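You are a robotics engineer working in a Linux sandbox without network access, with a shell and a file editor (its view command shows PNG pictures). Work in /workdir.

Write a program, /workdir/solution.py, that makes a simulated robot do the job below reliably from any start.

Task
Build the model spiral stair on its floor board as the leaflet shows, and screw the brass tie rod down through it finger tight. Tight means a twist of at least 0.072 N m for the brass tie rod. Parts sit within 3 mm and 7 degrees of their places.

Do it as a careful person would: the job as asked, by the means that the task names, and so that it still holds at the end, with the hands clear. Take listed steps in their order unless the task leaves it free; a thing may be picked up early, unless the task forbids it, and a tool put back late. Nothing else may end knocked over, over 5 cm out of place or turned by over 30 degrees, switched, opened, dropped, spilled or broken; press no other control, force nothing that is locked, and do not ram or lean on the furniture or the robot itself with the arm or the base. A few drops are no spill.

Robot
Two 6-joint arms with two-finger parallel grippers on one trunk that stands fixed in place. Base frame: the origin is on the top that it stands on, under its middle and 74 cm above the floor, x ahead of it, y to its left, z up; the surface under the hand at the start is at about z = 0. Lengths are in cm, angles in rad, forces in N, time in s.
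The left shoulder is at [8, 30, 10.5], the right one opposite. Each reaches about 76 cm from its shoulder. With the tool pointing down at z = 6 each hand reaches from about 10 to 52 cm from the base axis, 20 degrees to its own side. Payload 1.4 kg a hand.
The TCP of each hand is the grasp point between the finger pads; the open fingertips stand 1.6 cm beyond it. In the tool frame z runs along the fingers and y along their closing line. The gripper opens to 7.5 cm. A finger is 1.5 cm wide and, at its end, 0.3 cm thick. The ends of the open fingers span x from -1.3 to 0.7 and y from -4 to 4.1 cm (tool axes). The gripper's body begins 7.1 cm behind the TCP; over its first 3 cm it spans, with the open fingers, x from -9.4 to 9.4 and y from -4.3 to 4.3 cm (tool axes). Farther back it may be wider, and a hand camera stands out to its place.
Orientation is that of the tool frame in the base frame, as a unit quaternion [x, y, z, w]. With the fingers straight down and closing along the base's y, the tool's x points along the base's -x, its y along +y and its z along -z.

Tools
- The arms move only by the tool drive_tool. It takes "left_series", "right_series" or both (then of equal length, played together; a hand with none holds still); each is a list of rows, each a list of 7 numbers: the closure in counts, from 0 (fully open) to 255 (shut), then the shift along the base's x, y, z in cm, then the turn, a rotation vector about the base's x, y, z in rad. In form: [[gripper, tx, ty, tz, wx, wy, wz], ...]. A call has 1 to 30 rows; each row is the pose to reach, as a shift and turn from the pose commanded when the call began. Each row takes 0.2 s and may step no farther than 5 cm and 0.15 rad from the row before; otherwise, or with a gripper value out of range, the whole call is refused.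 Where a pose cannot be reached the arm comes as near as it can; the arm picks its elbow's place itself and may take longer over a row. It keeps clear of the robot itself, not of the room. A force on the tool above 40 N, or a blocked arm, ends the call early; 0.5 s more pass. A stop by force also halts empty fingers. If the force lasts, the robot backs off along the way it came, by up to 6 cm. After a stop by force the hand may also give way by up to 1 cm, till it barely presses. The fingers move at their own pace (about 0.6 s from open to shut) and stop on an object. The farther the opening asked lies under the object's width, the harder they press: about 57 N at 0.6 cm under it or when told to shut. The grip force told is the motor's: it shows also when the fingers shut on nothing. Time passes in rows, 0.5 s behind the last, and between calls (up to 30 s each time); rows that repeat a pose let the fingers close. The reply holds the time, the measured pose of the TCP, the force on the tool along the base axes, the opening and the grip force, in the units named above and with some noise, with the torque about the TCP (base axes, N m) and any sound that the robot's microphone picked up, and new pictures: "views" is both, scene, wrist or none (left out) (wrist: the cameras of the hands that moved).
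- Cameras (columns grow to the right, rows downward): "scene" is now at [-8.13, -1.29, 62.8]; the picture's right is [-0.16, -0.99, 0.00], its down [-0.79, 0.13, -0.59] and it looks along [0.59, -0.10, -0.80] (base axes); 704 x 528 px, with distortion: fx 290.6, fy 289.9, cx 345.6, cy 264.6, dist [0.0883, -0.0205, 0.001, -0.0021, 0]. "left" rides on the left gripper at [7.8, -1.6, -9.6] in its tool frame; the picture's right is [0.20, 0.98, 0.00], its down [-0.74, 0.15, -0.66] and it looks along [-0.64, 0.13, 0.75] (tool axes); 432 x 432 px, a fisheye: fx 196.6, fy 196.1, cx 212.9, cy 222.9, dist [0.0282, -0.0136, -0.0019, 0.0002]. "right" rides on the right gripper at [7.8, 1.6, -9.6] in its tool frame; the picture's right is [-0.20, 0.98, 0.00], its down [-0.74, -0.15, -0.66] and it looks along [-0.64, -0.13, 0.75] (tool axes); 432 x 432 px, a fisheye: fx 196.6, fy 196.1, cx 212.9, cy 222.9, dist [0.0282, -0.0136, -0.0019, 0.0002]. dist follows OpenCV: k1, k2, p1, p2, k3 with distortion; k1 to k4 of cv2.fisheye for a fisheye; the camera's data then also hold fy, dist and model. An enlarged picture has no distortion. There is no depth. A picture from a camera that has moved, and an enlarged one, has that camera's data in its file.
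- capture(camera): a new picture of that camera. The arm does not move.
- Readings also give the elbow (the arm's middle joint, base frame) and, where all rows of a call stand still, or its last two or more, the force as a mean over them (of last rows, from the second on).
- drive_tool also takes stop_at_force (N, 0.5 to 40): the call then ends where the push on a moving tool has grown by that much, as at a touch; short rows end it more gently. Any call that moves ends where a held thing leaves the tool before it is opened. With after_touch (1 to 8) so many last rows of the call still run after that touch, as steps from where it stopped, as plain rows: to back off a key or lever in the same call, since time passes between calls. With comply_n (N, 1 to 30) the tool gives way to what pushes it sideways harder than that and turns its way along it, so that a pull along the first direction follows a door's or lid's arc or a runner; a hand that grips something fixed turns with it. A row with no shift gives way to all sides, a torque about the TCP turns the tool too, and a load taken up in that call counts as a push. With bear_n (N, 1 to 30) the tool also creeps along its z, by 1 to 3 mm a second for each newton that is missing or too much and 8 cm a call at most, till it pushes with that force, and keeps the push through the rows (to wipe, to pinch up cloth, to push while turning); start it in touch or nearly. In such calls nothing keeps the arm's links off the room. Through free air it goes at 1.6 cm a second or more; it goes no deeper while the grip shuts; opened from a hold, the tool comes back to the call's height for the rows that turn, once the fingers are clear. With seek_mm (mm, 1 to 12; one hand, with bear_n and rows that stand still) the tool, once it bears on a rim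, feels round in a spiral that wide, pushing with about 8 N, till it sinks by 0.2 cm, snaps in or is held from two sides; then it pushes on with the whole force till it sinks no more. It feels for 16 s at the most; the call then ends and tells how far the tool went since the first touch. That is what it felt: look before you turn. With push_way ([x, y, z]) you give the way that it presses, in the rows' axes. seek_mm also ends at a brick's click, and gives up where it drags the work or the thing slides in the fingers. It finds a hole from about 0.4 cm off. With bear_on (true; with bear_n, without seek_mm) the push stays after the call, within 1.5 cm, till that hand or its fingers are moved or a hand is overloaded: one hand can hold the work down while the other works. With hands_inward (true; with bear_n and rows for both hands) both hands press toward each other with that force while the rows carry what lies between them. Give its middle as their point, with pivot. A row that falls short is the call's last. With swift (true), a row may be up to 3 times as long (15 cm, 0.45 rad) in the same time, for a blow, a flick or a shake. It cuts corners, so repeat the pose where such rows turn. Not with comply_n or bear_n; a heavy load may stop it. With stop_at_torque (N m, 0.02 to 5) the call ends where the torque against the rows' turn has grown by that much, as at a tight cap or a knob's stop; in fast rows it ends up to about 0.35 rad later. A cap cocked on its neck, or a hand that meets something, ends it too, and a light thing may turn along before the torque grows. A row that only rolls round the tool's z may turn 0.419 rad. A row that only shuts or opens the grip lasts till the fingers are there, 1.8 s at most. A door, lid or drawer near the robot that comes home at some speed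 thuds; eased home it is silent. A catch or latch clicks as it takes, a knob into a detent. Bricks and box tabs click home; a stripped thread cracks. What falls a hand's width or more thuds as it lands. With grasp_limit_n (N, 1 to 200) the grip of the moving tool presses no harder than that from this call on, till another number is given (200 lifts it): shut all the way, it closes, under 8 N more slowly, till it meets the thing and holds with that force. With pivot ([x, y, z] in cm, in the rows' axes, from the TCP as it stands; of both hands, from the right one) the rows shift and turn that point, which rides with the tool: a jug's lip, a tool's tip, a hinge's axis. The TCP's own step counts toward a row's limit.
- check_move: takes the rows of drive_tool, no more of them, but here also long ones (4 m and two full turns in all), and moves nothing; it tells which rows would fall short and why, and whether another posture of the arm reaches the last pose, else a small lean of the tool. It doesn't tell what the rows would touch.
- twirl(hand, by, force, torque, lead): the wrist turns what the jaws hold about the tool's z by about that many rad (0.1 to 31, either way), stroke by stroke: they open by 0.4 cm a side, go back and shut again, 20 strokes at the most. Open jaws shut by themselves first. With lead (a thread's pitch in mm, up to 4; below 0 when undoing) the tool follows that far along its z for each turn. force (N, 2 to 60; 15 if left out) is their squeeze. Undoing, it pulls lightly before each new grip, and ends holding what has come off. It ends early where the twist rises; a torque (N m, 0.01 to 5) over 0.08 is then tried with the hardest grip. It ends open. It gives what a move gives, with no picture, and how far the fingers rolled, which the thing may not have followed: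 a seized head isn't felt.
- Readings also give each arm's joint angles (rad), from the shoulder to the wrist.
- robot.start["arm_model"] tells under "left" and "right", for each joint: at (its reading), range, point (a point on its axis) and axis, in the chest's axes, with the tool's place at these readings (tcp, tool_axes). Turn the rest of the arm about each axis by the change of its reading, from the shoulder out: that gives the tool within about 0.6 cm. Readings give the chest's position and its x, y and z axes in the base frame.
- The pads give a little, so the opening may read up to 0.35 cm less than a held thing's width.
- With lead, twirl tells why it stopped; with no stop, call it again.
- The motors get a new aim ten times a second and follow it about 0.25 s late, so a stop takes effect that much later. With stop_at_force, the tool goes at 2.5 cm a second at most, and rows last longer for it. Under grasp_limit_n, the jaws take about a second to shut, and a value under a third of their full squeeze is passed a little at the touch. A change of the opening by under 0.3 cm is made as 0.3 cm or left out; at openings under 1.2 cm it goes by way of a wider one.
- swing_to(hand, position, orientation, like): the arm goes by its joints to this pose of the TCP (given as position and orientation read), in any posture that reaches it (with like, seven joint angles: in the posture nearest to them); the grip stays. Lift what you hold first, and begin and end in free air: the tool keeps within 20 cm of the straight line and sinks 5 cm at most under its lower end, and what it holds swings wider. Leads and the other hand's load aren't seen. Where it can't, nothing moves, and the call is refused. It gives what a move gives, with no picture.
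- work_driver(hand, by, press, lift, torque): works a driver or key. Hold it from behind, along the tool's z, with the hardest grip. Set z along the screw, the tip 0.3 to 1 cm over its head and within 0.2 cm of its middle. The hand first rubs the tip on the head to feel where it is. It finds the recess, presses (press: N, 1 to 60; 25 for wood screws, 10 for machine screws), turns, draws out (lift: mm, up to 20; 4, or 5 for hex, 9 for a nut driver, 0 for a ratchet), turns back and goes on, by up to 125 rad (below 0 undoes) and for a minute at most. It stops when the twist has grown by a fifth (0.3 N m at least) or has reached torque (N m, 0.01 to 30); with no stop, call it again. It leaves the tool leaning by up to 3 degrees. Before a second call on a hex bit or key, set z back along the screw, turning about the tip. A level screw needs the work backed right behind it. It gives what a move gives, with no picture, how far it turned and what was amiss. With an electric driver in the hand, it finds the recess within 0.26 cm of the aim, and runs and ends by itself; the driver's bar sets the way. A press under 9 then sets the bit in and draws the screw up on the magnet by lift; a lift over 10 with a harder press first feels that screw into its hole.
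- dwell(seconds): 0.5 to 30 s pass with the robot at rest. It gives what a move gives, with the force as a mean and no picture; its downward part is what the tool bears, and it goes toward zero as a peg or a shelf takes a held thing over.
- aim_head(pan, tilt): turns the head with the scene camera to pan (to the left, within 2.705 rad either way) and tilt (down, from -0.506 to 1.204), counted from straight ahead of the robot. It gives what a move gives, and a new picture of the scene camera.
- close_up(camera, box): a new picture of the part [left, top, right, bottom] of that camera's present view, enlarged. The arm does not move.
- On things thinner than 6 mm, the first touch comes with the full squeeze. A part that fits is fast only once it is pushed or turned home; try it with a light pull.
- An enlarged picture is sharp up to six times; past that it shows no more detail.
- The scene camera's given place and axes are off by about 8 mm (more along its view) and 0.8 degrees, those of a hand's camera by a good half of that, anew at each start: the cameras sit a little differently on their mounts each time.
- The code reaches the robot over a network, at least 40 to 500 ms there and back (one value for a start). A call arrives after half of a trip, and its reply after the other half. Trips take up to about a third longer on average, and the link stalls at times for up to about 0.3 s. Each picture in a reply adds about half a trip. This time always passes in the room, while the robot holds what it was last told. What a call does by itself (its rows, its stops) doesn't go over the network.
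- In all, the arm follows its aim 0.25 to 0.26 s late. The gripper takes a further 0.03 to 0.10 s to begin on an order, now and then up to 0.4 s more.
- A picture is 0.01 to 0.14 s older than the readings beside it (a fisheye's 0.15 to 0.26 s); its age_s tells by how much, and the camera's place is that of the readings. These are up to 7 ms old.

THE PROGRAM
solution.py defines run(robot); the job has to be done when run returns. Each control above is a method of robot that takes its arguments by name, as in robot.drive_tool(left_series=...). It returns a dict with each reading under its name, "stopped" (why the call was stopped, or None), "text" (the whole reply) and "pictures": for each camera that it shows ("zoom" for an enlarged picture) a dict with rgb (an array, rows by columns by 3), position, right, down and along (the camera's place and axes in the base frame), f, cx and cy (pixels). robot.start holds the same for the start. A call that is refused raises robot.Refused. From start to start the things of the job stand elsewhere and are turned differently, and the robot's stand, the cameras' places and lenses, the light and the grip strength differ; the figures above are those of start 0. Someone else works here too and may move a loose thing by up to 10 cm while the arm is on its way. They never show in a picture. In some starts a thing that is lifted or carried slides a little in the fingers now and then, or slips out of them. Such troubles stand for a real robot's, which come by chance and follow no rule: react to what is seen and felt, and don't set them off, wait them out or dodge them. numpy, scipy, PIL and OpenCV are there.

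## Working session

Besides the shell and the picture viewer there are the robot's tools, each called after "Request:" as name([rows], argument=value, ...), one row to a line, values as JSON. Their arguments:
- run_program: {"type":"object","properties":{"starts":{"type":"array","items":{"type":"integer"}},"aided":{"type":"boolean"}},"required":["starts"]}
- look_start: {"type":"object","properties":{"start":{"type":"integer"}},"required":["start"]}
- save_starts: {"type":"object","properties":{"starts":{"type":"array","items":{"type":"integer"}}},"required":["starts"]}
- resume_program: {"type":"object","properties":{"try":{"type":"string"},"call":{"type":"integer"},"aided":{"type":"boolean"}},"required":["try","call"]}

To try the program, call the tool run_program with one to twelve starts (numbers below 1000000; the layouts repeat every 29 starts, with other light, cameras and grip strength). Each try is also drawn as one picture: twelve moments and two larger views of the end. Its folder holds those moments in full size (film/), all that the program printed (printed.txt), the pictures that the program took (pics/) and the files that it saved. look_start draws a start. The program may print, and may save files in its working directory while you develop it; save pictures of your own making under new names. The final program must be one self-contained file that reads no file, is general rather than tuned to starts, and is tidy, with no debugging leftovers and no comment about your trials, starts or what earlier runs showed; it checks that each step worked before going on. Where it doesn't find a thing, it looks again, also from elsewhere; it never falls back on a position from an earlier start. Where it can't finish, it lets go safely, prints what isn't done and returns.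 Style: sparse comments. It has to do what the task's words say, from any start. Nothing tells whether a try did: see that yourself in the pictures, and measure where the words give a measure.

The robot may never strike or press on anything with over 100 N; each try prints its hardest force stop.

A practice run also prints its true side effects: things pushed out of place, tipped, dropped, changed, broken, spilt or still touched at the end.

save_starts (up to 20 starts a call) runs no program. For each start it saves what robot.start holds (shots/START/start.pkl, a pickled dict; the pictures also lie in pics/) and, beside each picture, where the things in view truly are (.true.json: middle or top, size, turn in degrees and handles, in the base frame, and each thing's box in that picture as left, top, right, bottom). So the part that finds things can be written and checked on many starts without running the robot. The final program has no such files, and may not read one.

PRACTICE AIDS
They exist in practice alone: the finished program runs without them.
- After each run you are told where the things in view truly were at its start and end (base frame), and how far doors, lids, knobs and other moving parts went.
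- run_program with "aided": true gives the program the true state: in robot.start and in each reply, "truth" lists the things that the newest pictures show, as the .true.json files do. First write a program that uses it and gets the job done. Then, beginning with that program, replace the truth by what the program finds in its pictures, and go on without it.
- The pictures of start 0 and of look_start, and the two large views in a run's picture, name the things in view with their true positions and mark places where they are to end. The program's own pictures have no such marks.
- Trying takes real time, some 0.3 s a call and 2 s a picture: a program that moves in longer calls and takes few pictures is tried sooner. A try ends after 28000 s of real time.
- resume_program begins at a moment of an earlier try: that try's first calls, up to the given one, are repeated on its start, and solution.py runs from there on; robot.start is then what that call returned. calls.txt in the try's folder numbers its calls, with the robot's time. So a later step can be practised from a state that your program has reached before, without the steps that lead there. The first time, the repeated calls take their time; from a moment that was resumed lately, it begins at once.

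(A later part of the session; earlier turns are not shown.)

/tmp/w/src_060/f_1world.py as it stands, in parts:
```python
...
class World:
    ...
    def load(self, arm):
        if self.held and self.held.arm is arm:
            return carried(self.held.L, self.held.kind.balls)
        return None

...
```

View /workdir/runs/061_start189/film.png

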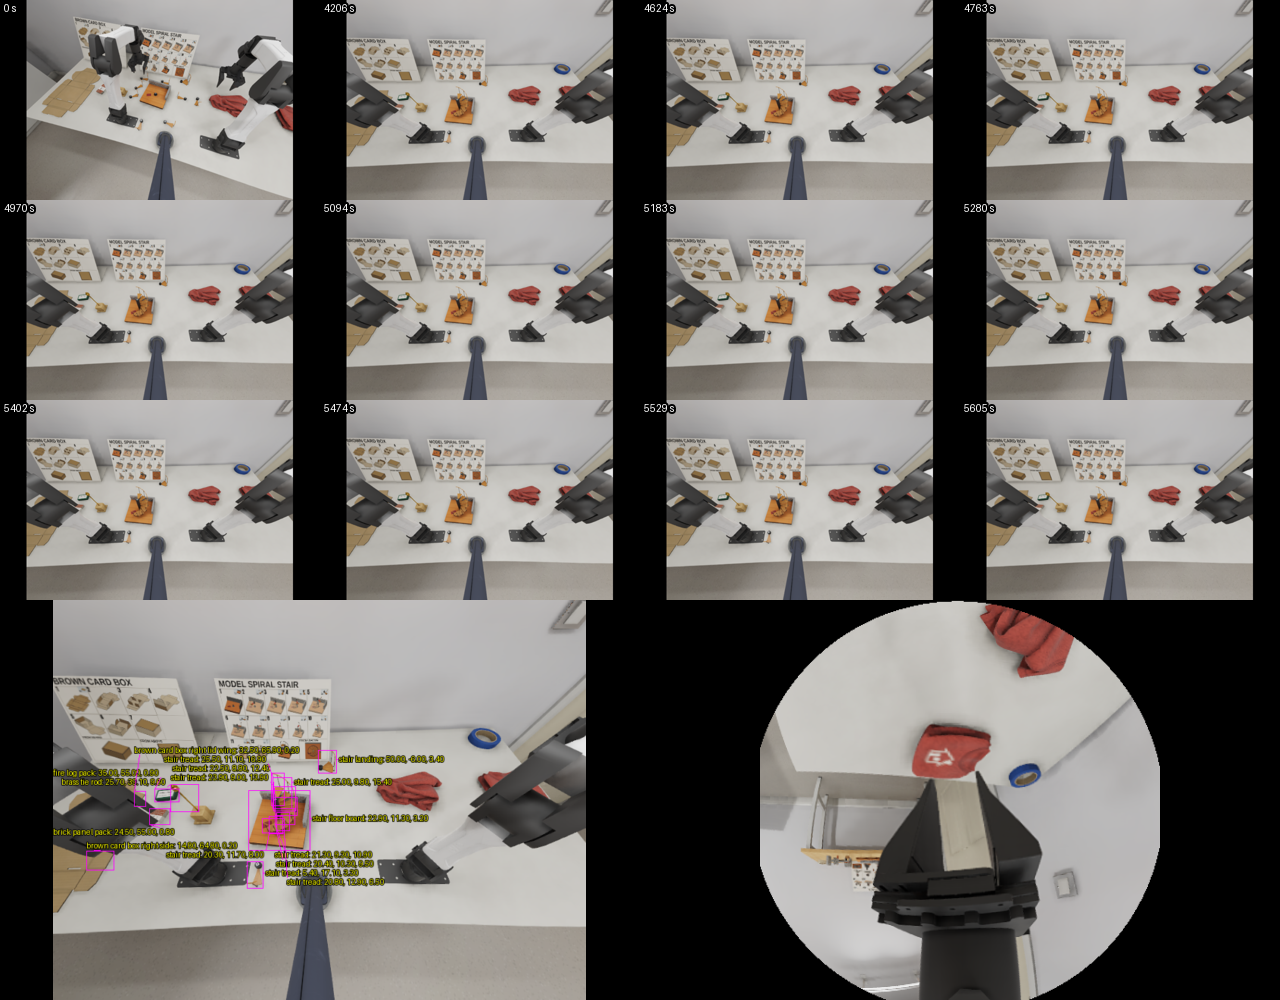

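```bash
cd /workdir && sed -n 1,200p src/f_3stack.py | grep -v "#D$"
```

```text
# ---------------------------------------------------------------- stacking

HOPELESS = 30.0


def approach(level):
    """A part's last poses over its seat, kept off the rail of the tread below."""
    return [pose(None, [0, 1.5, max(3.0, 9.5 - seat(level)[2, 3])]), pose(None, [0, 0.5, 1.9]), np.eye(4)]


class Stacker(Mover):
    def lifting(self, grasps, T, things, leeway=0):
        """The effort of lifting a part from T, for each arm and grasp."""
        return np.array([lift_effort(arm, self.world.room(arm, things), T, grasps, leeway) for arm in self.arms])

    def seating(self, level):
        world, grasps = self.world, GRASPS[kind_at(level)]
        stages = [world.board.T @ seat(level) @ T for T in approach(level)[::-1]]
        costs = []
        for arm in self.arms:
            room = world.room(arm, world.fixed(level))
            local = apply(inv(stages[0]), room.balls[:, :3])
            room.balls = room.balls[(local[:, 2] + room.balls[:, 3] > 0) & (np.linalg.norm(local, axis=1) > 2)]
            costs.append(np.where(by_rail(grasps.poses), np.inf, grasps.cost + effort(arm, room, stages, grasps.poses)))
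        return np.array(costs)

    def choose(self):
        """The next move as arm, part, grasp and the place on the table to take it to (None: to its seat)."""
        world = self.world
        level, parts = len(world.stack), [p for p in world.parts if not p.fallen]
        levels = range(level, TREADS + 1)
        seats = {k: self.seating(k) for k in levels}
        for part in world.parts:
            urgent = all(p.kind is not kind_at(level) for p in parts)
            move = part.fallen and self.righting(part, seats[level if part.kind is TREAD else TREADS], 1 if urgent else 0.5)
            if move:
                return move
        now = [self.lifting(GRASPS[p.kind].poses, p.T, world.things(p)) + 3 * p.failures for p in parts]
        later = [{k: self.lifting(GRASPS[p.kind].poses, p.T, world.fixed(k)) for k in (3, 6, 9) if k > level} for p in parts]
        cost = np.full((len(parts), len(levels)), 1e4)
        for (i, p), k in itertools.product(enumerate(parts), levels):
            if p.kind is kind_at(k):
                lift = now[i] if k == level else later[i][3 * math.ceil(k / 3)]
                cost[i, k - level] = min((lift + seats[k]).min(), HOPELESS * (1 + np.isinf(lift).all() * (1 + (k == level))))
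        cost[:, 0] -= 200
        order = {level + k: i for i, k in zip(*linear_sum_assignment(cost))}
        for k, i in order.items():
            if cost[i, k - level] == 2 * HOPELESS:
                move = self.restage(parts[i], GRASPS[parts[i].kind], now[i], seats[k])
                if move:
                    return move
        i = order.get(level)
        if i is None or parts[i].kind is not kind_at(level):
            raise Halted(f'no {kind_at(level).name} is to be seen')
        total = now[i] + seats[level]
        if total.min() < HOPELESS:
            a, g = np.unravel_index(total.argmin(), total.shape)
            return self.arms[a], parts[i], GRASPS[parts[i].kind].poses[g], None
        move = self.restage(parts[i], GRASPS[parts[i].kind], now[i], seats[level])
        if move is None:
            for arm in self.arms:
                arm.barred, arm.caution = [], arm.caution * 0.5
            raise Halted(f'the {parts[i].kind.name} is out of reach')
        return move

    def righting(self, part, seating, leeway):
        """A move that puts a fallen part back on its feet, or None."""
        grasps = fallen_grasps(part.kind, part.T)
        if len(grasps.cost) == 0:
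            return None
        lift = self.lifting(grasps.poses, part.T, self.world.things(part), leeway)
        best = np.argsort((lift + grasps.cost).min(0))[:100]
        return self.restage(part, Grasps(*(a[best] for a in grasps)), lift[:, best], seating)

    def bare_places(self, foot, others, own=None):
        """Random poses on the table at which these points find it bare, or taken only by the thing that is to go there."""
        world = self.world
        for arm in self.arms:
            self.park(arm)
        view, hiding = world.scene(), world.arm_bodies()
        bare = (np.ptp(view.rgb, axis=2) < 28) & (view.rgb.mean(2) > 110)
        taken = np.vstack([t.balls for t in others])[:, :2]
        for x, y, turn in self.rng.uniform([10, world.area[0, 1] + 8, -np.pi], [world.back - 4, world.area[1, 1] - 8, np.pi], (3000, 3)):
            T = pose(rz(turn), [x, y, 0])
            points = apply(T, foot)
            free = view.sample(view.project(points), bare * 1.0) > 0.9
            if own:
                free |= cdist(points[:, :2], own.balls[:, :2]).min(1) < 1.5
            if free.all() and cdist(points[:, :2], taken).min() > 2 and world.shown(view, hiding, T[None, :3, 3])[0] == 1:
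                yield T

    def restage(self, part, grasps, lift, seating):
        """A move to a bare place on the table from which the part can be seated, or None."""
        world, kind = self.world, part.kind
        if np.isinf(lift).all():
            return None
        others = [t for t in world.parts if t is not part] + world.fixed(TREADS)
        foot, best = kind.balls[kind.balls[:, 2] < 1, :3], (np.inf, None)
        for tried, T in enumerate(self.bare_places(np.vstack([ring(2.5, 0, 8), 1.3 * foot, foot]), others, part)):
            there = self.lifting(GRASPS[kind].poses, T, others)
            first = lift + grasps.cost + (self.lifting(grasps.puts, T, others) if part.fallen else there)
            cost = 0.5 * first.min() + min((there + seating).min(), 2 * HOPELESS + 0.2 * np.linalg.norm(T[:2, 3] - [26, 0]))
            if cost < best[0]:
                a, g = np.unravel_index(first.argmin(), first.shape)
                best = cost, (self.arms[a], part, grasps.poses[g], T)
            if tried > (150 if best[0] < HOPELESS else 500):
                break
        return best[1]

    def pick(self, arm, part, grasp, spot):
        """Lifts a part, unless it is no longer as it was planned for."""
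        world, kind, planned, height = self.world, part.kind, part.T, hover(grasp)
        self.acquaint(arm)
        self.move(arm, raised(part.T, height) @ grasp, part.T @ grasp)
        if part not in world.glance(arm, part.T[:2, 3], target=part) and not (world.upset and world.sight_fallen(arm, part)):
            world.parts.remove(part)
            arm.barred.append(arm.joints)
            raise Halted(f'a {kind.name} is gone')
        if part.kind is not kind or np.linalg.norm(between(planned, part.T) * [1, 1, 1, 8, 8, 8]) > 2 - part.fallen:
            return
        if np.isinf(lift_effort(arm, world.room(arm, world.things(part)), part.T, grasp[None], part.fallen)[0]):
            return
        arm.check(arm.solve(part.T[None] @ grasp), 0.7)
        arm.line(raised(part.T, 2.5) @ grasp)
        L = inv(arm.tool) @ part.T
        views = [arm.look(), arm.look(apply(L, HUB_BOX), 1.6)]
        others = [arm.body()] + [(t.kind.solids, inv(arm.tool) @ t.T) for t in world.things(part) if t.distance(part) < 22]
        L, share = self.track(kind, L, views, others, 0.6)
        shift, turn = np.linalg.norm(between(arm.tool @ L, part.T).reshape(2, 3), axis=1)
        if share < 0.65 or shift > 1.2 or turn > 0.07 + 0.1 * part.fallen:
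            part.failures += 1
            arm.barred.append(arm.solve(part.T @ grasp))
            arm.line(raised(arm.tool, height - 2.5))
            return
        arm.anchor(L, part.T)
        arm.line(raised(part.T, 0.2) @ grasp, 0.7)
        if np.abs(arm.settle(part.T @ grasp, near=(0.1, 0.1, 0.08), angle=0.03) * [1, 1, 1.5, 4, 4, 4]).max() > 0.35:
            arm.barred.append(arm.solve(part.T @ grasp))
            arm.line(raised(arm.tool, height))
            return
        L = inv(arm.tool) @ part.T
        arm.grip(0)
        if abs(arm.gap - (0.2 if by_rail(grasp) else 1.95)) > 0.45:
            part.failures += 1
            raise Halted('the grasp missed')
        world.parts.remove(part)
        L[1, 3] = inv(grasp)[1, 3]
        world.held = Hold(arm, part, L, spot)
        arm.line(raised(arm.tool, height))
        self.in_hand()

    def track(self, kind, L, views, others, reach):
        """Fits a part near a pose in the tool's frame; if that fits badly, from poses slid along the fingers, too."""
        best = L, 0.0
        for attempt in range(14):
            T = L
            if attempt:
                turn = rot([0, self.rng.normal() * 0.012 * attempt, 0])
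                T = pose(turn, self.rng.normal(size=3) * [1, 0.2, 1] * 0.035 * attempt) @ L
            if attempt or reach > 0.3:
                T = fit(kind.solids, T, views[:1], others, max(reach, 0.6))[0]
            T, share, _ = fit(kind.solids, T, views, others, 0.2)
            if share > best[1] + 0.06:
                best = T, share
            if best[1] > 0.78 - 0.015 * attempt:
                break
        return best

    def in_hand(self):
        hold = self.world.held
        arm, kind, L = hold.arm, hold.kind, hold.L
        views = [arm.look(), arm.look(apply(L, HUB_BOX), 1.4)]
        T, share = self.track(kind, L, views, [arm.body()], 0.4)
        if share < 0.55 or hold.lost:
            raise Halted(f'the {kind.name} is not in the fingers as it should be')
        hold.L = T
        return T

    def local_seat(self, B, views, others):
        """The next seat, from the topmost part rather than from the board as a whole."""
        world, level = self.world, len(self.world.stack)
        if level == 0:
            foot = fit(BOARD.solids[-4:], B, views, others + [(BOARD.solids[:-4], B)], 0.15, sigma=[0.05] * 3 + [1e-4] * 3)[0]
            return foot @ seat(0)
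        below = [(BOARD.solids, B)] + [(TREAD.solids, B @ T) for T in world.stack[:-1]]
        top = inv(B) @ fit(TREAD.solids, B @ world.stack[-1], views, others + below, 0.15, sigma=(0.1, 0.1, 0.1, 0.003, 0.003, 0.05))[0]
        twist = heading(inv(seat(level - 1)) @ world.stack[-1]) + np.clip(heading(inv(world.stack[-1]) @ top), -0.015, 0.015)
        return B @ pose(None, top[:3, 3] - seat(level - 1)[:3, 3]) @ seat(level) @ pose(rz(twist - np.clip(twist, -0.02, 0.02)))

    def sight(self, arm, kind, L, reach=0.25):
```

```bash
cd /workdir && python3 - <<'EOF'
rows=[l.split() for l in open('runs/061_start189/calls.txt')]
m={'capture':'c','close_up':'z','drive_tool':'D','swing_to':'S','check_move':'k','dwell':'w','aim_head':'H'}
prev=0; s=''
for i,r in enumerate(rows):
    t=float(r[1])
    if i%100==0: s+='\n%4d %5.0fs '%(i+1,t)
    if t-prev>12: s+='.'
    s+=m.get(r[3],'?'); prev=t
print(s)
EOF
ls runs/061_start189/pics | wc -l; ls runs/061_start189/pics | sed -n '1,12p' | tr '\n' ' '; sed -n '/^def effort/,/^def /p;/^def setting/,$p' src/e_plan.py | head -90
```

```text
   1     0s cDSDwczDcDSDwczDHczzzzzzzzzkDczkDczzzzzzzzzzzzzzzzzzzzzzzzkDczkDckDckDczDDDDDDczkDDczDDDDDczDDczDDcz
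 101   123s DczDDkDDkDckkDkDckDczDDDDczkDczDDDDczDDczDczDkkkkkDkkkkkkkkkkkDckDczDDDDDDczkDczDDDDDDDczDDDDczDDczD
 201   307s czDkDDkDckDczDDDDDczkDczDDczDczDczDkDDkDckDczDDDDDDDczkDczDDDDDDDczDczDczDkDDkDckDczDDDDDDDDczkDczDD
 301   462s DDczDDczDczDkkkkDckDczDDDDDDczkDczDDDDczDczDczDkDc.kc.kc.kc.kc.kc.kc.kkDDckDczDDDDczkDczDDDDczDDDczDczDDkDc
 401   683s zzzzzzzzzzzckc.kckckc.kc.kc.kc.kc.kc.kc.kc.kc.kc.kc.kc.kc.kc.kckDDckkDDckckckckDDckkDDc.kckczzzzzzzzzzzc.kDckkDc.kDczk
 501  1127s kDc.kc.kDckDSczDSDDSDSDSDSDkDc.kc.kc.kc.kDDckkDDc.kc.kc.kc.kc.kc.kc.kc.kDDckkDDc.kDDckkDDc.kc.kc.kc.kDDckkDDc.kckc.kDDckk
 601  1599s DDc.kc.kc.kczzzzzzzzzzzc.kDDczkkDDc.kc.kDDckkDDc.kc.kc.kc.kc.kc.kc.kc.kc.kc.kc.kDDckDDc.kc.kc.kc.kc.kDDckkDDc.kDDckDDc.kDDck
 701  2083s kDDc.kDDckDSDDkDDczzzzzzzzzzzc.kc.kc.kDDckkDDc.kc.kc.kc.kDDckkDDc.kc.kc.kczzzzzzzzzzzc.kc.kc.kc.kc.kc.kc.kc.kc.kc.kc.kc.kc.k
 801  2552s DDckDDc.kc.kc.kc.kc.kc.kDDckkDDc.kDDckDDc.kc.kc.kDDckkDDc.kDDckDDc.kc.kDDckkDDc.kDDckDDc.kc.kc.kczzzzzzzzzzzc.kDczkkDc
 901  3003s .kc.kc.kDckDckkDDc.kc.kc.kc.kc.kc.kc.kc.kDDckDDc.kc.kc.kc.kDDckkDDc.kc.kc.kc.kc.kc.kDDckkDDc.kc.kDDckkDDc.kc.kc.kc.kczzzzzzzzzz
1001  3529s zc.kDczkkDc.kDDckkDDc.kc.kc.kDckDSDkDczzzzzzzzzzzc.kc.kc.kc.kc.kc.kc.kc.kc.kc.kc.kc.kc.kc.kc.kc.kDDckkDDc.kDDckkDDc.kDDckkD
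1101  4010s Dc.kc.kc.kDDckkDDc.kc.kczzzzzzzzzzzc.kc.kc.kDckDSDkDczzzzzzzzzzzc.kc.kc.kc.kc.kc.kc.kc.kc.kc.kc.kc.kc.kc.kc.kc.kc.kc.kDDckkDDc
1201  4513s .kc.kDDckkDDc.kc.kczzzzzzzzzzzc.kc.kc.kDckDSDkDczzzzzzzzzzzc.kc.kc.kc.kc.kc.kc.kc.kc.kc.kc.kc.kc.kc.kDDckkDDc.kc.kc.kc.kc.kDDc
1301  4994s kkDDckc.kc.kczzzzzzzzzzzc.kc.kc.kc.kc.kc.kc.kc.kc.kc.kc.kc.kc.kc.kc.kc.kc.kc.kDDckkDDc.kc.kc.kc.kc.kDDckkDDc.kc.kczzzzzzzzzzzc.k
1401  5521s DczkkDc.kDckkDc.kc.kDckDSDkD
1282
000_left.json 000_left.png 000_right.json 000_right.png 000_scene.json 000_scene.png 001_left.json 001_left.png 006_left.json 006_left.png 007_zoom.json 007_zoom.png def setting(kind, grasp):
    """The pose over its place in which a part so held is let go, as near upright as the hand can bring it; and the cost."""
    leans = tool_axes(0, np.linspace(-0.7, 0.8, 16))[:, None] @ about(0, np.linspace(-0.6, 0.6, 13))
    ups = leans[..., 2, :].reshape(-1, 3) @ grasp[:3, :3].T
    hand = np.vstack([hand_shape(side, OPEN)[2][-32:] for side in ('left', 'right')])
    part, fingers, body = ((points @ ups.T).min(0) for points in (kind.skin, apply(grasp, FINGERTIPS), apply(grasp, hand)))
    height = np.max([-part, 0.4 - fingers, Room.CLUTTER + 0.4 - body], 0)
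    cost = 6 * np.square(np.arccos(np.clip(ups[:, 2], -1, 1))) + 2.5 * (height + part)
    return pose(onto(ups[cost.argmin()], UP), height[cost.argmin()] * UP), cost.min()


def fallen_grasps(kind, T):
    """Ways to take a part that lies at T by its hub or its post, each with the tool's pose for putting it on its feet."""
    turns = tool_axes(*(a.ravel() for a in np.meshgrid(*[np.radians(np.arange(0, 360, 10))] * 2)))
    sites = [(z * UP, 2.4) for z in (0.75, 1.15)] + [(polar(6, kind.post[0], z), 0.7) for z in (1.5, 2.8, 4.2)]
    poses, costs, puts, skin = [], [], [], apply(T, kind.skin)
    for (site, width), R in itertools.product(sites, turns[(T[:3, :3] @ turns)[:, 2, 2] < -0.7]):
        grasp = pose(R, site - R @ [-0.3, 0, 0.95])
        if apply(T @ grasp, FINGERTIPS)[:, 2].min() < 0.1 or finger_room(T @ grasp, skin, width, [0]) < 0.08:
            continue
        room = finger_room(T @ grasp, skin)
        if room > 0.15:
            rest, cost = setting(kind, grasp)
            poses.append(grasp)
            puts.append(rest @ grasp)
            costs.append(cost + 0.4 / room + 1.5 * by_rail(grasp) + 2 * (finger_room(puts[-1], kind.skin) < 0.1))
    return Grasps(np.reshape(poses, (-1, 4, 4)), np.array(costs), np.reshape(puts, (-1, 4, 4)))


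def by_rail(grasps):
    return np.hypot(grasps[..., 0, 3], grasps[..., 1, 3]) > 4


def hover(grasps):
    """How far the hand goes straight down to a part, and up with it."""
    return np.where(by_rail(grasps), 4.0, 8.0)


GRASPS = {kind: standing_grasps(kind) for kind in (TREAD, LANDING)}
FINGERTIPS = np.vstack([s.points for s in gripper_model(OPEN)])


def effort(arm, room, stages, grasps, heights=0, leeway=0):
def effort(arm, room, stages, grasps, heights=0, leeway=0):
    """How awkward each grasp is while its part goes through these poses; infinite where it can't be done.
    """How awkward each grasp is while its part goes through these poses; infinite where it can't be done.
    Leeway, from 0 to 1, gives up the margins."""
    Leeway, from 0 to 1, gives up the margins."""
    tools = np.array(stages)[:, None] @ grasps
    tools = np.array(stages)[:, None] @ grasps
    tools[..., 2, 3] += heights
    tools[..., 2, 3] += heights
    qs = arm.solve(tools)
    qs = arm.solve(tools)
    spare = arm.chain.spare(qs).min(0) + 0.1 * leeway
    spare = arm.chain.spare(qs).min(0) + 0.1 * leeway
    clear = np.zeros(len(grasps))
    clear = np.zeros(len(grasps))
    ok = spare > 0.07
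    ok = spare > 0.07
    for q in arm.barred:
    for q in arm.barred:
        ok &= np.abs(qs - q).max(2).min(0) > 0.07
        ok &= np.abs(qs - q).max(2).min(0) > 0.07
    if ok.any():
    if ok.any():
        clear[ok] = room.clearance(arm, qs[:, ok].reshape(-1, 6), OPEN, low=True).reshape(len(stages), -1).min(0) + 0.45 * leeway
        clear[ok] = room.clearance(arm, qs[:, ok].reshape(-1, 6), OPEN, low=True).reshape(len(stages), -1).min(0) + 0.45 * leeway
    reach = np.linalg.norm(stages[0][:2, 3] - arm.chain.base[:2])
    reach = np.linalg.norm(stages[0][:2, 3] - arm.chain.base[:2])
    cost = 0.25 / np.clip(spare, 0.01, 0.4) + 2 / np.clip(clear, 0.01, 3) + (max(reach - 34, 0) / 9) ** 2
    cost = 0.25 / np.clip(spare, 0.01, 0.4) + 2 / np.clip(clear, 0.01, 3) + (max(reach - 34, 0) / 9) ** 2
    return np.where(ok & (clear > 0.2), cost, np.inf)
    return np.where(ok & (clear > 0.2), cost, np.inf)




def lift_effort(arm, room, T, grasps, leeway=0):
def lift_effort(arm, room, T, grasps, leeway=0):
    """As effort, with more where something would hide the part's hub from the hand's camera."""
    cost = effort(arm, room, [T] * 3, grasps, np.outer([0, 0.4, 1], hover(grasps)), leeway)
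    ok, hub = np.isfinite(cost), apply(T, HUB_MIDDLE)
    near = room.balls[np.linalg.norm(room.balls[:, :3] - hub, axis=1) < 15]
    if ok.any() and len(near):
        sightlines = np.linspace(hub, (raised(T, 2.5) @ grasps[ok] @ arm.camera.T)[:, :3, 3], 10)
        free = (cdist(sightlines.reshape(-1, 3), near[:, :3]) - near[:, 3]).min(1).reshape(10, -1).min(0)
        cost[ok] += 5 * (free < 0.4)
    return cost
```

```bash
cd /workdir && ls -d runs/*_start15 runs/*_start102 runs/*_start160 2>/dev/null; grep -E "CHOSE|BARRED|SETBACK|check |parts \[" runs/059_start160/log.txt | cut -c1-250 | head -50; sed -n '/def step/,$p' src/f_3stack.py
```

```text
runs/032_start15
runs/034_start15
runs/041_start102
runs/059_start160
[23 15s] parts [('t', 33.0, -9.0, 86.0), ('l', 49.0, -3.0, -102.0), ('t', 8.0, 17.0, -176.0), ('t', 12.0, 2.0, -99.0), ('t', 44.0, 30.0, -82.0), ('t', 36.0, -17.0, 177.0), ('t', 33.0, 31.0, -40.0), ('t', 24.0, 32.0, -54.0), ('t', 45.0, 12.0, -100.0)]
[32 35s] CHOSE left tread [ 23.87  31.52   0.   -53.74   0.     0.  ] grasp yaw 120.0 tilt 0.42 [ 0.34 -0.6   2.22] False
[67 84s] CHOSE left tread [  18.55   38.88    0.   -174.13    0.      0.  ] grasp yaw 156.0 tilt 0.42 [ 0.63 -0.28  1.97] False
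[101 128s] CHOSE left tread [   8.4    16.95    0.   -175.62    0.      0.  ] grasp yaw 132.0 tilt 0.28 [ 0.31 -0.34  2.25] False
[102 128s] check 22 left hand would fall short: row 11, 12, 13, 14, 15, 16, 17, 18, 19, 22 (row 11: the arm would meet the robot's body; short by 0.5 cm and 0.0 rad; no clear postu
[102 128s] BARRED check:898 < go:1696 < move:1707 < pick:1937 < step:2152 < advance:2649 < proceed:2686
[102 128s] CHOSE left tread [   8.4    16.95    0.   -175.62    0.      0.  ] grasp yaw 132.0 tilt 0.14 [ 0.15 -0.17  2.24] False
[103 128s] check 22 left hand would fall short: row 13, 14, 15, 16, 22 (row 13: the arm would meet the robot's body; short by 0.4 cm and 0.035 rad; no clear posture reaches the las
[103 128s] BARRED check:898 < go:1696 < move:1707 < pick:1937 < step:2152 < advance:2649 < proceed:2686
[103 128s] CHOSE left tread [   8.4    16.95    0.   -175.62    0.      0.  ] grasp yaw 144.0 tilt 0.14 [ 0.18 -0.13  1.99] False
[104 128s] check 22 left hand would fall short: row 11, 12, 13, 14, 15, 16, 17, 18, 19, 22 (row 11: the arm would meet the robot's body; short by 1.5 cm and 0.0 rad; no clear postu
[104 128s] BARRED check:898 < go:1696 < move:1707 < pick:1937 < step:2152 < advance:2649 < proceed:2686
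[104 128s] CHOSE left tread [   8.4    16.95    0.   -175.62    0.      0.  ] grasp yaw 144.0 tilt 0.28 [ 0.37 -0.27  2.  ] False
[105 128s] check 22 left hand would fall short: row 10, 11, 12, 13, 14, 15, 16, 17, 18, 19, 20, 21, 22 (row 10: the arm would meet the robot's body; short by 0.8 cm and 0.0 rad; no
[105 128s] BARRED check:898 < go:1696 < move:1707 < pick:1937 < step:2152 < advance:2649 < proceed:2686
[105 128s] CHOSE left tread [   8.4    16.95    0.   -175.62    0.      0.  ] grasp yaw 144.0 tilt 0.0 [-0.    0.    1.95] False
[106 128s] check 22 left hand would fall short: row 13, 15, 16, 22 (row 13: the arm would meet the robot's body; short by 0.4 cm and 0.035 rad; no clear posture reaches the last po
[106 128s] BARRED check:898 < go:1696 < move:1707 < pick:1937 < step:2152 < advance:2649 < proceed:2686
[106 128s] CHOSE left tread [   8.4    16.95    0.   -175.62    0.      0.  ] grasp yaw 132.0 tilt 0.0 [-0.   0.   2.2] False
[107 128s] check 22 left hand would fall short: row 16 (row 16: the arm would meet the robot's body; short by 0.8 cm and 0.017 rad; another posture of the arm reaches the last pose
[107 128s] BARRED check:898 < go:1696 < move:1707 < pick:1937 < step:2152 < advance:2649 < proceed:2686
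[107 128s] CHOSE left tread [   8.4    16.95    0.   -175.62    0.      0.  ] grasp yaw 156.0 tilt 0.28 [ 0.42 -0.19  2.  ] False
[108 128s] check 22 left hand would fall short: row 10, 11, 12, 13, 14, 15, 16, 17, 18, 19, 20, 21, 22 (row 10: the arm would meet the robot's body; short by 1.9 cm and 0.0 rad; no
[108 128s] BARRED check:898 < go:1696 < move:1707 < pick:1937 < step:2152 < advance:2649 < proceed:2686
[108 128s] CHOSE left tread [   8.4    16.95    0.   -175.62    0.      0.  ] grasp yaw 156.0 tilt 0.14 [ 0.21 -0.09  1.99] False
[109 128s] check 22 left hand would fall short: row 10, 11, 12, 13, 14, 15, 16, 17, 18, 19, 20, 21, 22 (row 10: the arm would meet the robot's body; short by 1.6 cm and 0.0 rad; no
[109 128s] BARRED check:898 < go:1696 < move:1707 < pick:1937 < step:2152 < advance:2649 < proceed:2686
[109 128s] CHOSE left tread [   8.4    16.95    0.   -175.62    0.      0.  ] grasp yaw 156.0 tilt 0.0 [-0.    0.    1.95] False
[110 128s] check 22 left hand would fall short: row 10, 11, 12, 13, 14, 15, 16, 17, 18, 19, 20, 21, 22 (row 10: the arm would meet the robot's body; short by 1.5 cm and 0.0 rad; no
[110 128s] BARRED check:898 < go:1696 < move:1707 < pick:1937 < step:2152 < advance:2649 < proceed:2686
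[110 128s] CHOSE right tread [   8.4    16.95    0.   -175.62    0.      0.  ] grasp yaw -84.0 tilt 0.56 [-0.1   0.91  2.17] False
[116 176s] check 18 right hand would fall short: row 7, 8, 9, 10, 11, 12, 13, 14, 15, 16, 17, 18 (row 7: the arm would meet the robot's body; short by 2.3 cm and 0.0 rad; no clear 
[116 176s] BARRED check:898 < go:1696 < move:1707 < pick:1937 < step:2152 < advance:2649 < proceed:2686
[116 176s] CHOSE left tread [   8.4    16.95    0.   -175.62    0.      0.  ] grasp yaw 168.0 tilt 0.28 [ 0.45 -0.1   2.  ] False
[119 187s] check 22 left hand would fall short: row 10, 11, 12, 13, 14, 15, 16, 17, 18, 19, 20, 21, 22 (row 10: the arm would meet the robot's body; short by 1.5 cm and 0.0 rad; no
[119 187s] BARRED check:898 < go:1696 < move:1707 < pick:1937 < step:2152 < advance:2649 < proceed:2686
[119 187s] CHOSE left tread [   8.4    16.95    0.   -175.62    0.      0.  ] grasp yaw 156.0 tilt 0.42 [ 0.63 -0.28  1.97] False
[120 187s] check 18 left hand would fall short: row 6, 7, 8, 9, 10, 11, 12, 13, 14, 15, 16, 17, 18 (row 6: the arm would meet the robot's body; short by 1.5 cm and 0.0 rad; no clea
[120 187s] BARRED check:898 < go:1696 < move:1707 < pick:1937 < step:2152 < advance:2649 < proceed:2686
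[120 187s] CHOSE left tread [  45.07   12.15    0.   -100.38    0.      0.  ] grasp yaw 72.0 tilt 0.28 [-0.14 -0.44  2.25] False
[149 225s] CHOSE right tread [ 35.59 -17.17   0.   176.78   0.     0.  ] grasp yaw 168.0 tilt 0.42 [ 0.67 -0.14  1.97] False
[193 282s] CHOSE left tread [   8.4    16.95    0.   -175.62    0.      0.  ] grasp yaw 36.0 tilt 0.42 [-0.56 -0.4   1.97] False
[200 300s] check 14 left hand would fall short: row 2, 3, 4, 5, 6, 7, 8, 9, 10, 11, 12, 13, 14 (row 2: the arm would meet the robot's body; short by 1.8 cm and 0.0 rad; no clear po
[200 300s] BARRED check:898 < pick:1946 < step:2152 < advance:2649 < proceed:2686
[200 300s] CHOSE left tread [ 32.73  30.74   0.   -40.81   0.     0.  ] grasp yaw 36.0 tilt 0.42 [-0.56 -0.4   1.97] False
[233 342s] CHOSE left tread [   8.4    16.95    0.   -175.62    0.      0.  ] grasp yaw 156.0 tilt 0.14 [-0.2   0.09  1.88] False
[234 342s] check 22 left hand would fall short: row 10, 11, 12, 13, 14, 15, 16, 17, 18, 19, 20, 21, 22 (row 10: the arm would meet the robot's body; short by 1.0 cm and 0.0 rad; no
[234 342s] BARRED check:898 < go:1696 < move:1707 < pick:1937 < step:2152 < advance:2649 < proceed:2686
[234 342s] CHOSE left tread [ 43.88  30.15   0.   -82.43   0.     0.  ] grasp yaw 36.0 tilt 0.42 [-0.56 -0.4   1.97] False
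[282 395s] CHOSE left tread [   8.4    16.95    0.   -175.62    0.      0.  ] grasp yaw 24.0 tilt 0.42 [-0.63 -0.28  1.97] False
    def step(self):
        arm, part, grasp, spot = self.choose()
        DBG.say('CHOSE', arm.side, part.kind.name, show(part.T), 'grasp yaw', np.degrees(math.atan2(-grasp[1, 0], -grasp[0, 0])), 'tilt', math.acos(-grasp[2, 2]), grasp[:3, 3], spot is not None and show(spot))  #D
        self.pick(arm, part, grasp, spot)
```

```bash
cd /workdir && ls runs/061_start189/pics | grep png | awk -F_ '{n=$1+0; if(n>=55 && n<=180) printf "%s ",$0}'; echo; cat runs/061_start189/pics/130_*.json 2>/dev/null | head -30; grep -h "check " runs/0[45]*/log.txt | sed 's/^[^]]*] check [0-9]* //' | sed 's/[0-9.]\+/N/g' | cut -c1-150 | sort | uniq -c | sort -rn | head
```

```text
055_zoom.png 056_zoom.png 058_zoom.png 059_zoom.png 060_zoom.png 061_zoom.png 062_zoom.png 063_zoom.png 064_zoom.png 066_zoom.png 070_left.png 071_zoom.png 075_left.png 079_left.png 083_left.png 084_zoom.png 093_left.png 094_zoom.png 099_left.png 100_zoom.png 108_left.png 109_zoom.png 112_left.png 113_zoom.png 117_left.png 118_zoom.png 120_left.png 121_zoom.png 132_right.png 139_left.png 142_left.png 143_zoom.png 149_left.png 150_zoom.png 154_left.png 155_zoom.png 161_left.png 162_zoom.png 165_left.png 166_zoom.png 168_left.png 170_zoom.png 
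     28 left hand would fall short: row N, N, N, N, N, N, N, N, N, N, N, N, N (row N: the arm would meet the robot's body; short by N cm and N rad; no
     10 left hand would fall short: row N, N (row N: the arm would meet the robot's body; short by N cm and N rad; another posture of the arm reaches the last
      7 left hand would fall short: row N, N, N, N, N, N, N, N, N, N, N, N, N (row N: the arm would meet the robot's body; short by N cm and N rad; no clea
      5 right hand would fall short: row N, N, N, N, N, N, N, N, N, N, N, N, N, N (row N: the arm would meet the robot's body; short by N cm and N rad; no 
      5 left hand would fall short: row N, N, N, N, N, N, N, N, N, N, N, N, N, N (row N: the arm would meet the robot's body; short by N cm and N rad; 
      5 left hand would fall short: row N (row N: the arm would meet the robot's body; short by N cm and N rad; another posture of the arm reaches the last po
      4 right hand would fall short: row N, N, N, N, N, N, N, N, N, N, N, N, N (row N: the arm would meet the robot's body; short by N cm and N rad; no cle
      4 left hand would fall short: row N, N, N, N, N, N, N, N, N, N, N, N (row N: the arm would meet the robot's body; short by N cm and N rad; no cle
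      3 right hand would fall short: row N, N, N, N, N, N, N, N, N, N, N, N, N (row N: the arm would meet the robot's body; short by N cm and N rad; n
      2 right hand would fall short: row N, N, N, N, N, N, N, N, N, N, N, N (row N: the arm would meet the robot's body; short by N cm and N rad; no clear 
```

```bash
cd /workdir && for r in 059_start160 041_start102 034_start15; do echo == $r; grep -E "CHOSE|BARRED|SETBACK|SEATED|gripped" runs/$r/log.txt | cut -c1-150 | awk '/CHOSE/{c=$0; next} /BARRED/{n++; next} {print n+0, "barred |", c; n=0}' | uniq | cut -c1-170 | head -30; done; echo; for d in runs/0[45]*_start*; do [ -f $d/log.txt ] && echo "$(grep -c BARRED $d/log.txt) $d"; done | sort -rn | head -12; python3 - <<'EOF'
import pickle
log,_=pickle.load(open('/workdir/runs/059_start160/data.pkl','rb'))
for k in (102,107,116): print(log[k-1][2]['text'][:900],'\n')
EOF
```

```text
== 059_start160
0 barred | [32 35s] CHOSE left tread [ 23.87  31.52   0.   -53.74   0.     0.  ] grasp yaw 120.0 tilt 0.42 [ 0.34 -0.6   2.22] False
0 barred | [67 84s] CHOSE left tread [  18.55   38.88    0.   -174.13    0.      0.  ] grasp yaw 156.0 tilt 0.42 [ 0.63 -0.28  1.97] False
12 barred | [120 187s] CHOSE left tread [  45.07   12.15    0.   -100.38    0.      0.  ] grasp yaw 72.0 tilt 0.28 [-0.14 -0.44  2.25] False
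0 barred | [120 187s] CHOSE left tread [  45.07   12.15    0.   -100.38    0.      0.  ] grasp yaw 72.0 tilt 0.28 [-0.14 -0.44  2.25] False
0 barred | [149 225s] CHOSE right tread [ 35.59 -17.17   0.   176.78   0.     0.  ] grasp yaw 168.0 tilt 0.42 [ 0.67 -0.14  1.97] False
1 barred | [200 300s] CHOSE left tread [ 32.73  30.74   0.   -40.81   0.     0.  ] grasp yaw 36.0 tilt 0.42 [-0.56 -0.4   1.97] False
0 barred | [200 300s] CHOSE left tread [ 32.73  30.74   0.   -40.81   0.     0.  ] grasp yaw 36.0 tilt 0.42 [-0.56 -0.4   1.97] False
1 barred | [234 342s] CHOSE left tread [ 43.88  30.15   0.   -82.43   0.     0.  ] grasp yaw 36.0 tilt 0.42 [-0.56 -0.4   1.97] False
0 barred | [234 342s] CHOSE left tread [ 43.88  30.15   0.   -82.43   0.     0.  ] grasp yaw 36.0 tilt 0.42 [-0.56 -0.4   1.97] False
13 barred | [295 395s] CHOSE left tread [ 11.75   1.94   0.   -98.59   0.     0.  ] grasp yaw 12.0 tilt 0.42 [-0.67 -0.14  1.97] False
0 barred | [295 395s] CHOSE left tread [ 11.75   1.94   0.   -98.59   0.     0.  ] grasp yaw 12.0 tilt 0.42 [-0.67 -0.14  1.97] False
7 barred | [364 583s] CHOSE left tread [   8.4    16.95    0.   -175.62    0.      0.  ] grasp yaw 132.0 tilt 0.14 [-0.15  0.16  2.13] [  11.53   -3.92    0.   -
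0 barred | [385 672s] CHOSE left tread [  11.53   -3.92    0.   -129.33    0.      0.  ] grasp yaw -0.0 tilt 0.42 [-0.69 -0.    1.97] False
0 barred | [425 725s] CHOSE left tread [33.14 -8.57  0.   86.34  0.    0.  ] grasp yaw -84.0 tilt 0.56 [-0.1   0.91  2.17] False
0 barred | [459 768s] CHOSE right landing [  49.33   -3.19    0.   -101.92    0.      0.  ] grasp yaw 108.0 tilt 0.42 [ 0.21 -0.65  2.22] [ 10.83   3.39   0.   -
0 barred | [484 822s] CHOSE left landing [ 10.83   3.39   0.   -18.78   0.     0.  ] grasp yaw -60.0 tilt 0.42 [-0.34  0.6   2.22] False
== 041_start102
0 barred | [23 21s] CHOSE left tread [ 23.18  31.83   0.   -54.07   0.     0.  ] grasp yaw 120.0 tilt 0.42 [ 0.34 -0.6   2.22] False
0 barred | [68 92s] CHOSE left tread [32.33 -8.19  0.   86.01  0.    0.  ] grasp yaw -144.0 tilt 0.28 [0.37 0.27 2.  ] False
12 barred | [126 212s] CHOSE left tread [  44.34   12.44    0.   -100.45    0.      0.  ] grasp yaw 72.0 tilt 0.28 [-0.14 -0.44  2.25] False
0 barred | [126 212s] CHOSE left tread [  44.34   12.44    0.   -100.45    0.      0.  ] grasp yaw 72.0 tilt 0.28 [-0.14 -0.44  2.25] False
0 barred | [162 268s] CHOSE right tread [ 34.73 -16.83   0.   176.59   0.     0.  ] grasp yaw 180.0 tilt 0.42 [ 0.69 -0.    1.97] False
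0 barred | [201 326s] CHOSE left tread [ 32.04  31.01   0.   -41.19   0.     0.  ] grasp yaw 36.0 tilt 0.42 [-0.56 -0.4   1.97] False
2 barred | [238 378s] CHOSE left tread [ 42.87  30.48   0.   -82.14   0.     0.  ] grasp yaw 36.0 tilt 0.42 [-0.56 -0.4   1.97] False
0 barred | [238 378s] CHOSE left tread [ 42.87  30.48   0.   -82.14   0.     0.  ] grasp yaw 36.0 tilt 0.42 [-0.56 -0.4   1.97] False
0 barred | [271 424s] CHOSE left tread [   7.7    17.35    0.   -175.78    0.      0.  ] grasp yaw 132.0 tilt 0.28 [-0.29  0.32  2.1 ] False
6 barred | [331 500s] CHOSE left tread [ 11.01   2.32   0.   -98.72   0.     0.  ] grasp yaw 12.0 tilt 0.42 [-0.67 -0.14  1.97] False
0 barred | [331 500s] CHOSE left tread [ 11.01   2.32   0.   -98.72   0.     0.  ] grasp yaw 12.0 tilt 0.42 [-0.67 -0.14  1.97] False
0 barred | [370 560s] CHOSE left tread [  17.14   39.96    0.   -173.75    0.      0.  ] grasp yaw 96.0 tilt 0.42 [-0.06  0.61  2.16] False
3 barred | [417 622s] CHOSE left tread [   7.7    17.35    0.   -175.81    0.      0.  ] grasp yaw 120.0 tilt 0.14 [-0.11  0.19  2.13] [ 12.26   3.75   0.   -75.
0 barred | [439 725s] CHOSE left tread [ 12.26   3.75   0.   -75.26   0.     0.  ] grasp yaw -36.0 tilt 0.42 [-0.56  0.4   1.97] False
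0 barred | [484 788s] CHOSE right landing [  48.51   -2.9     0.   -102.06    0.      0.  ] grasp yaw 108.0 tilt 0.42 [ 0.21 -0.65  2.22] [ 11.68  -5.59   0.   -
0 barred | [507 836s] CHOSE left landing [ 11.68  -5.59   0.   -49.67   0.     0.  ] grasp yaw -60.0 tilt 0.42 [-0.34  0.6   2.22] False
== 034_start15
0 barred | [24 18s] CHOSE left tread [ 22.86  30.94   0.   -53.67   0.     0.  ] grasp yaw 120.0 tilt 0.42 False
0 barred | [68 76s] CHOSE right tread [32.37 -9.05  0.   86.64  0.    0.  ] grasp yaw -96.0 tilt 0.42 False
11 barred | [149 171s] CHOSE left tread [ 44.18  11.72   0.   -99.86   0.     0.  ] grasp yaw 72.0 tilt 0.28 False
0 barred | [149 171s] CHOSE left tread [ 44.18  11.72   0.   -99.86   0.     0.  ] grasp yaw 72.0 tilt 0.28 False
0 barred | [187 240s] CHOSE right tread [ 34.85 -17.6    0.   176.68   0.     0.  ] grasp yaw 168.0 tilt 0.42 False
2 barred | [232 304s] CHOSE left tread [ 31.66  30.16   0.   -40.54   0.     0.  ] grasp yaw 36.0 tilt 0.42 False
0 barred | [232 304s] CHOSE left tread [ 31.66  30.16   0.   -40.54   0.     0.  ] grasp yaw 36.0 tilt 0.42 False
0 barred | [264 344s] CHOSE left tread [ 42.57  29.76   0.   -81.57   0.     0.  ] grasp yaw 36.0 tilt 0.42 False
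10 barred | [310 382s] CHOSE left tread [ 10.9    1.27   0.   -98.26   0.     0.  ] grasp yaw 12.0 tilt 0.42 False
0 barred | [310 382s] CHOSE left tread [ 10.9    1.27   0.   -98.26   0.     0.  ] grasp yaw 12.0 tilt 0.42 False
1 barred | [343 429s] CHOSE left tread [  17.25   38.28    0.   -172.62    0.      0.  ] grasp yaw -84.0 tilt 0.56 False
0 barred | [343 429s] CHOSE left tread [  17.25   38.28    0.   -172.62    0.      0.  ] grasp yaw -84.0 tilt 0.56 False
5 barred | [410 612s] CHOSE left tread [   7.47   16.27    0.   -175.31    0.      0.  ] grasp yaw 132.0 tilt 0.14 [36.96 39.58  0.    0.71  0.    0.  ]
0 barred | [433 660s] CHOSE left tread [36.96 39.58  0.    0.71  0.    0.  ] grasp yaw -36.0 tilt 0.42 False
0 barred | [478 718s] CHOSE right landing [  48.53   -3.6     0.   -101.5     0.      0.  ] grasp yaw 108.0 tilt 0.42 [20.48 -4.17  0.   -4.66  0.    0.  ]
0 barred | [500 756s] CHOSE left landing [20.48 -4.17  0.   -4.66  0.    0.  ] grasp yaw -60.0 tilt 0.42 False

34 runs/059_start160
23 runs/041_start102
11 runs/044_start127
10 runs/041_start26
8 runs/044_start124
8 runs/044_start118
7 runs/051_start113
7 runs/041_start103
4 runs/051_start130
3 runs/059_start161
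2 runs/044_start123
1 runs/059_start163
left hand would fall short: row 11, 12, 13, 14, 15, 16, 17, 18, 19, 22 (row 11: the arm would meet the robot's body; short by 0.5 cm and 0.0 rad; no clear posture reaches the last pose from here; it does with the tool turned by [0.384, 0.367, 0.0] rad about the base axes) 

left hand would fall short: row 16 (row 16: the arm would meet the robot's body; short by 0.8 cm and 0.017 rad; another posture of the arm reaches the last pose) 

right hand would fall short: row 7, 8, 9, 10, 11, 12, 13, 14, 15, 16, 17, 18 (row 7: the arm would meet the robot's body; short by 2.3 cm and 0.0 rad; no clear posture reaches the last pose from here; it does with the tool turned by [0.14, 0.192, 0.105] rad about the base axes) 
```

```bash
cd /workdir && sed -n '1,/^class Room/p' src/e_plan.py; python3 dev/mont.py /tmp/w/m1.png 3 520 runs/061_start189/pics/000_scene.png runs/061_start189/pics/019_scene.png $(ls runs/061_start189/pics/*_left.png | awk -F/ '{n=$NF+0; if(n>470 && n<530) print}' | head -4) 2>&1 | tail -2; ls runs/061_start189/pics/ | awk '{n=$1+0; if(n>470 && n<530 && /png/) printf "%s ",$0}'
```

```text
# ---------------------------------------------------------------- keeping clear

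@functools.lru_cache(None)
def hand_shape(side, gap):
    """Six-sided blocks that hold the fingers, the gripper and its camera: their planes and their corners."""
    g, cam = gap / 2, 1.7 if side == 'right' else -1.7
    fingers = np.vstack([block([-0.7, 0.45], [-g - 0.25, g + 0.25], [1.6]), block([-6.5, 0.45], [-g - 2.4, g + 2.4], [-4.8])])
    pieces = [fingers, block([-8.5, 0.7], [-g - 2.5, g + 2.5], [-7, -4.6]), block([-9.4, 0.9], [-4.5, 4.5], [-10.1, -6.3]),
              block([-9, -1], [-4, 4], [-17, -10]), block([-1, 7], [cam / 2 - 1.3, cam / 2 + 1.3], [-14.5, -10]),
              block([6.4, 10], [cam - 1.7, cam + 1.7], [-12, -8.4])]
    solids = [Solid(points, HAND) for points in pieces]
    return np.vstack([s.normals for s in solids]), np.hstack([s.offsets for s in solids]), np.vstack(pieces)


def hand_distance(points, shape):
    outside = np.maximum(points @ shape[0].T - shape[1], 0)
    return np.sqrt(np.square(outside).reshape(len(points), len(shape[1]) // 6, 6).sum(2).min(1))


def strung(a, b, radius):
    n = int(np.linalg.norm(np.subtract(b, a)) / (0.6 * radius)) + 2
    return np.c_[np.linspace(a, b, n), np.full(n, radius)]


class Room:
                                 ^^^^^^^^
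AttributeError: 'NoneType' object has no attribute 'shape'
471_scene.png 473_scene.png 475_scene.png 477_scene.png 479_scene.png 481_scene.png 483_scene.png 485_scene.png 487_scene.png 489_scene.png 491_scene.png 493_scene.png 497_left.png 502_scene.png 504_scene.png 506_scene.png 508_scene.png 512_left.png 517_scene.png 519_scene.png 521_scene.png 522_zoom.png 523_zoom.png 524_zoom.png 525_zoom.png 526_zoom.png 527_zoom.png 528_zoom.png 529_zoom.png 
```

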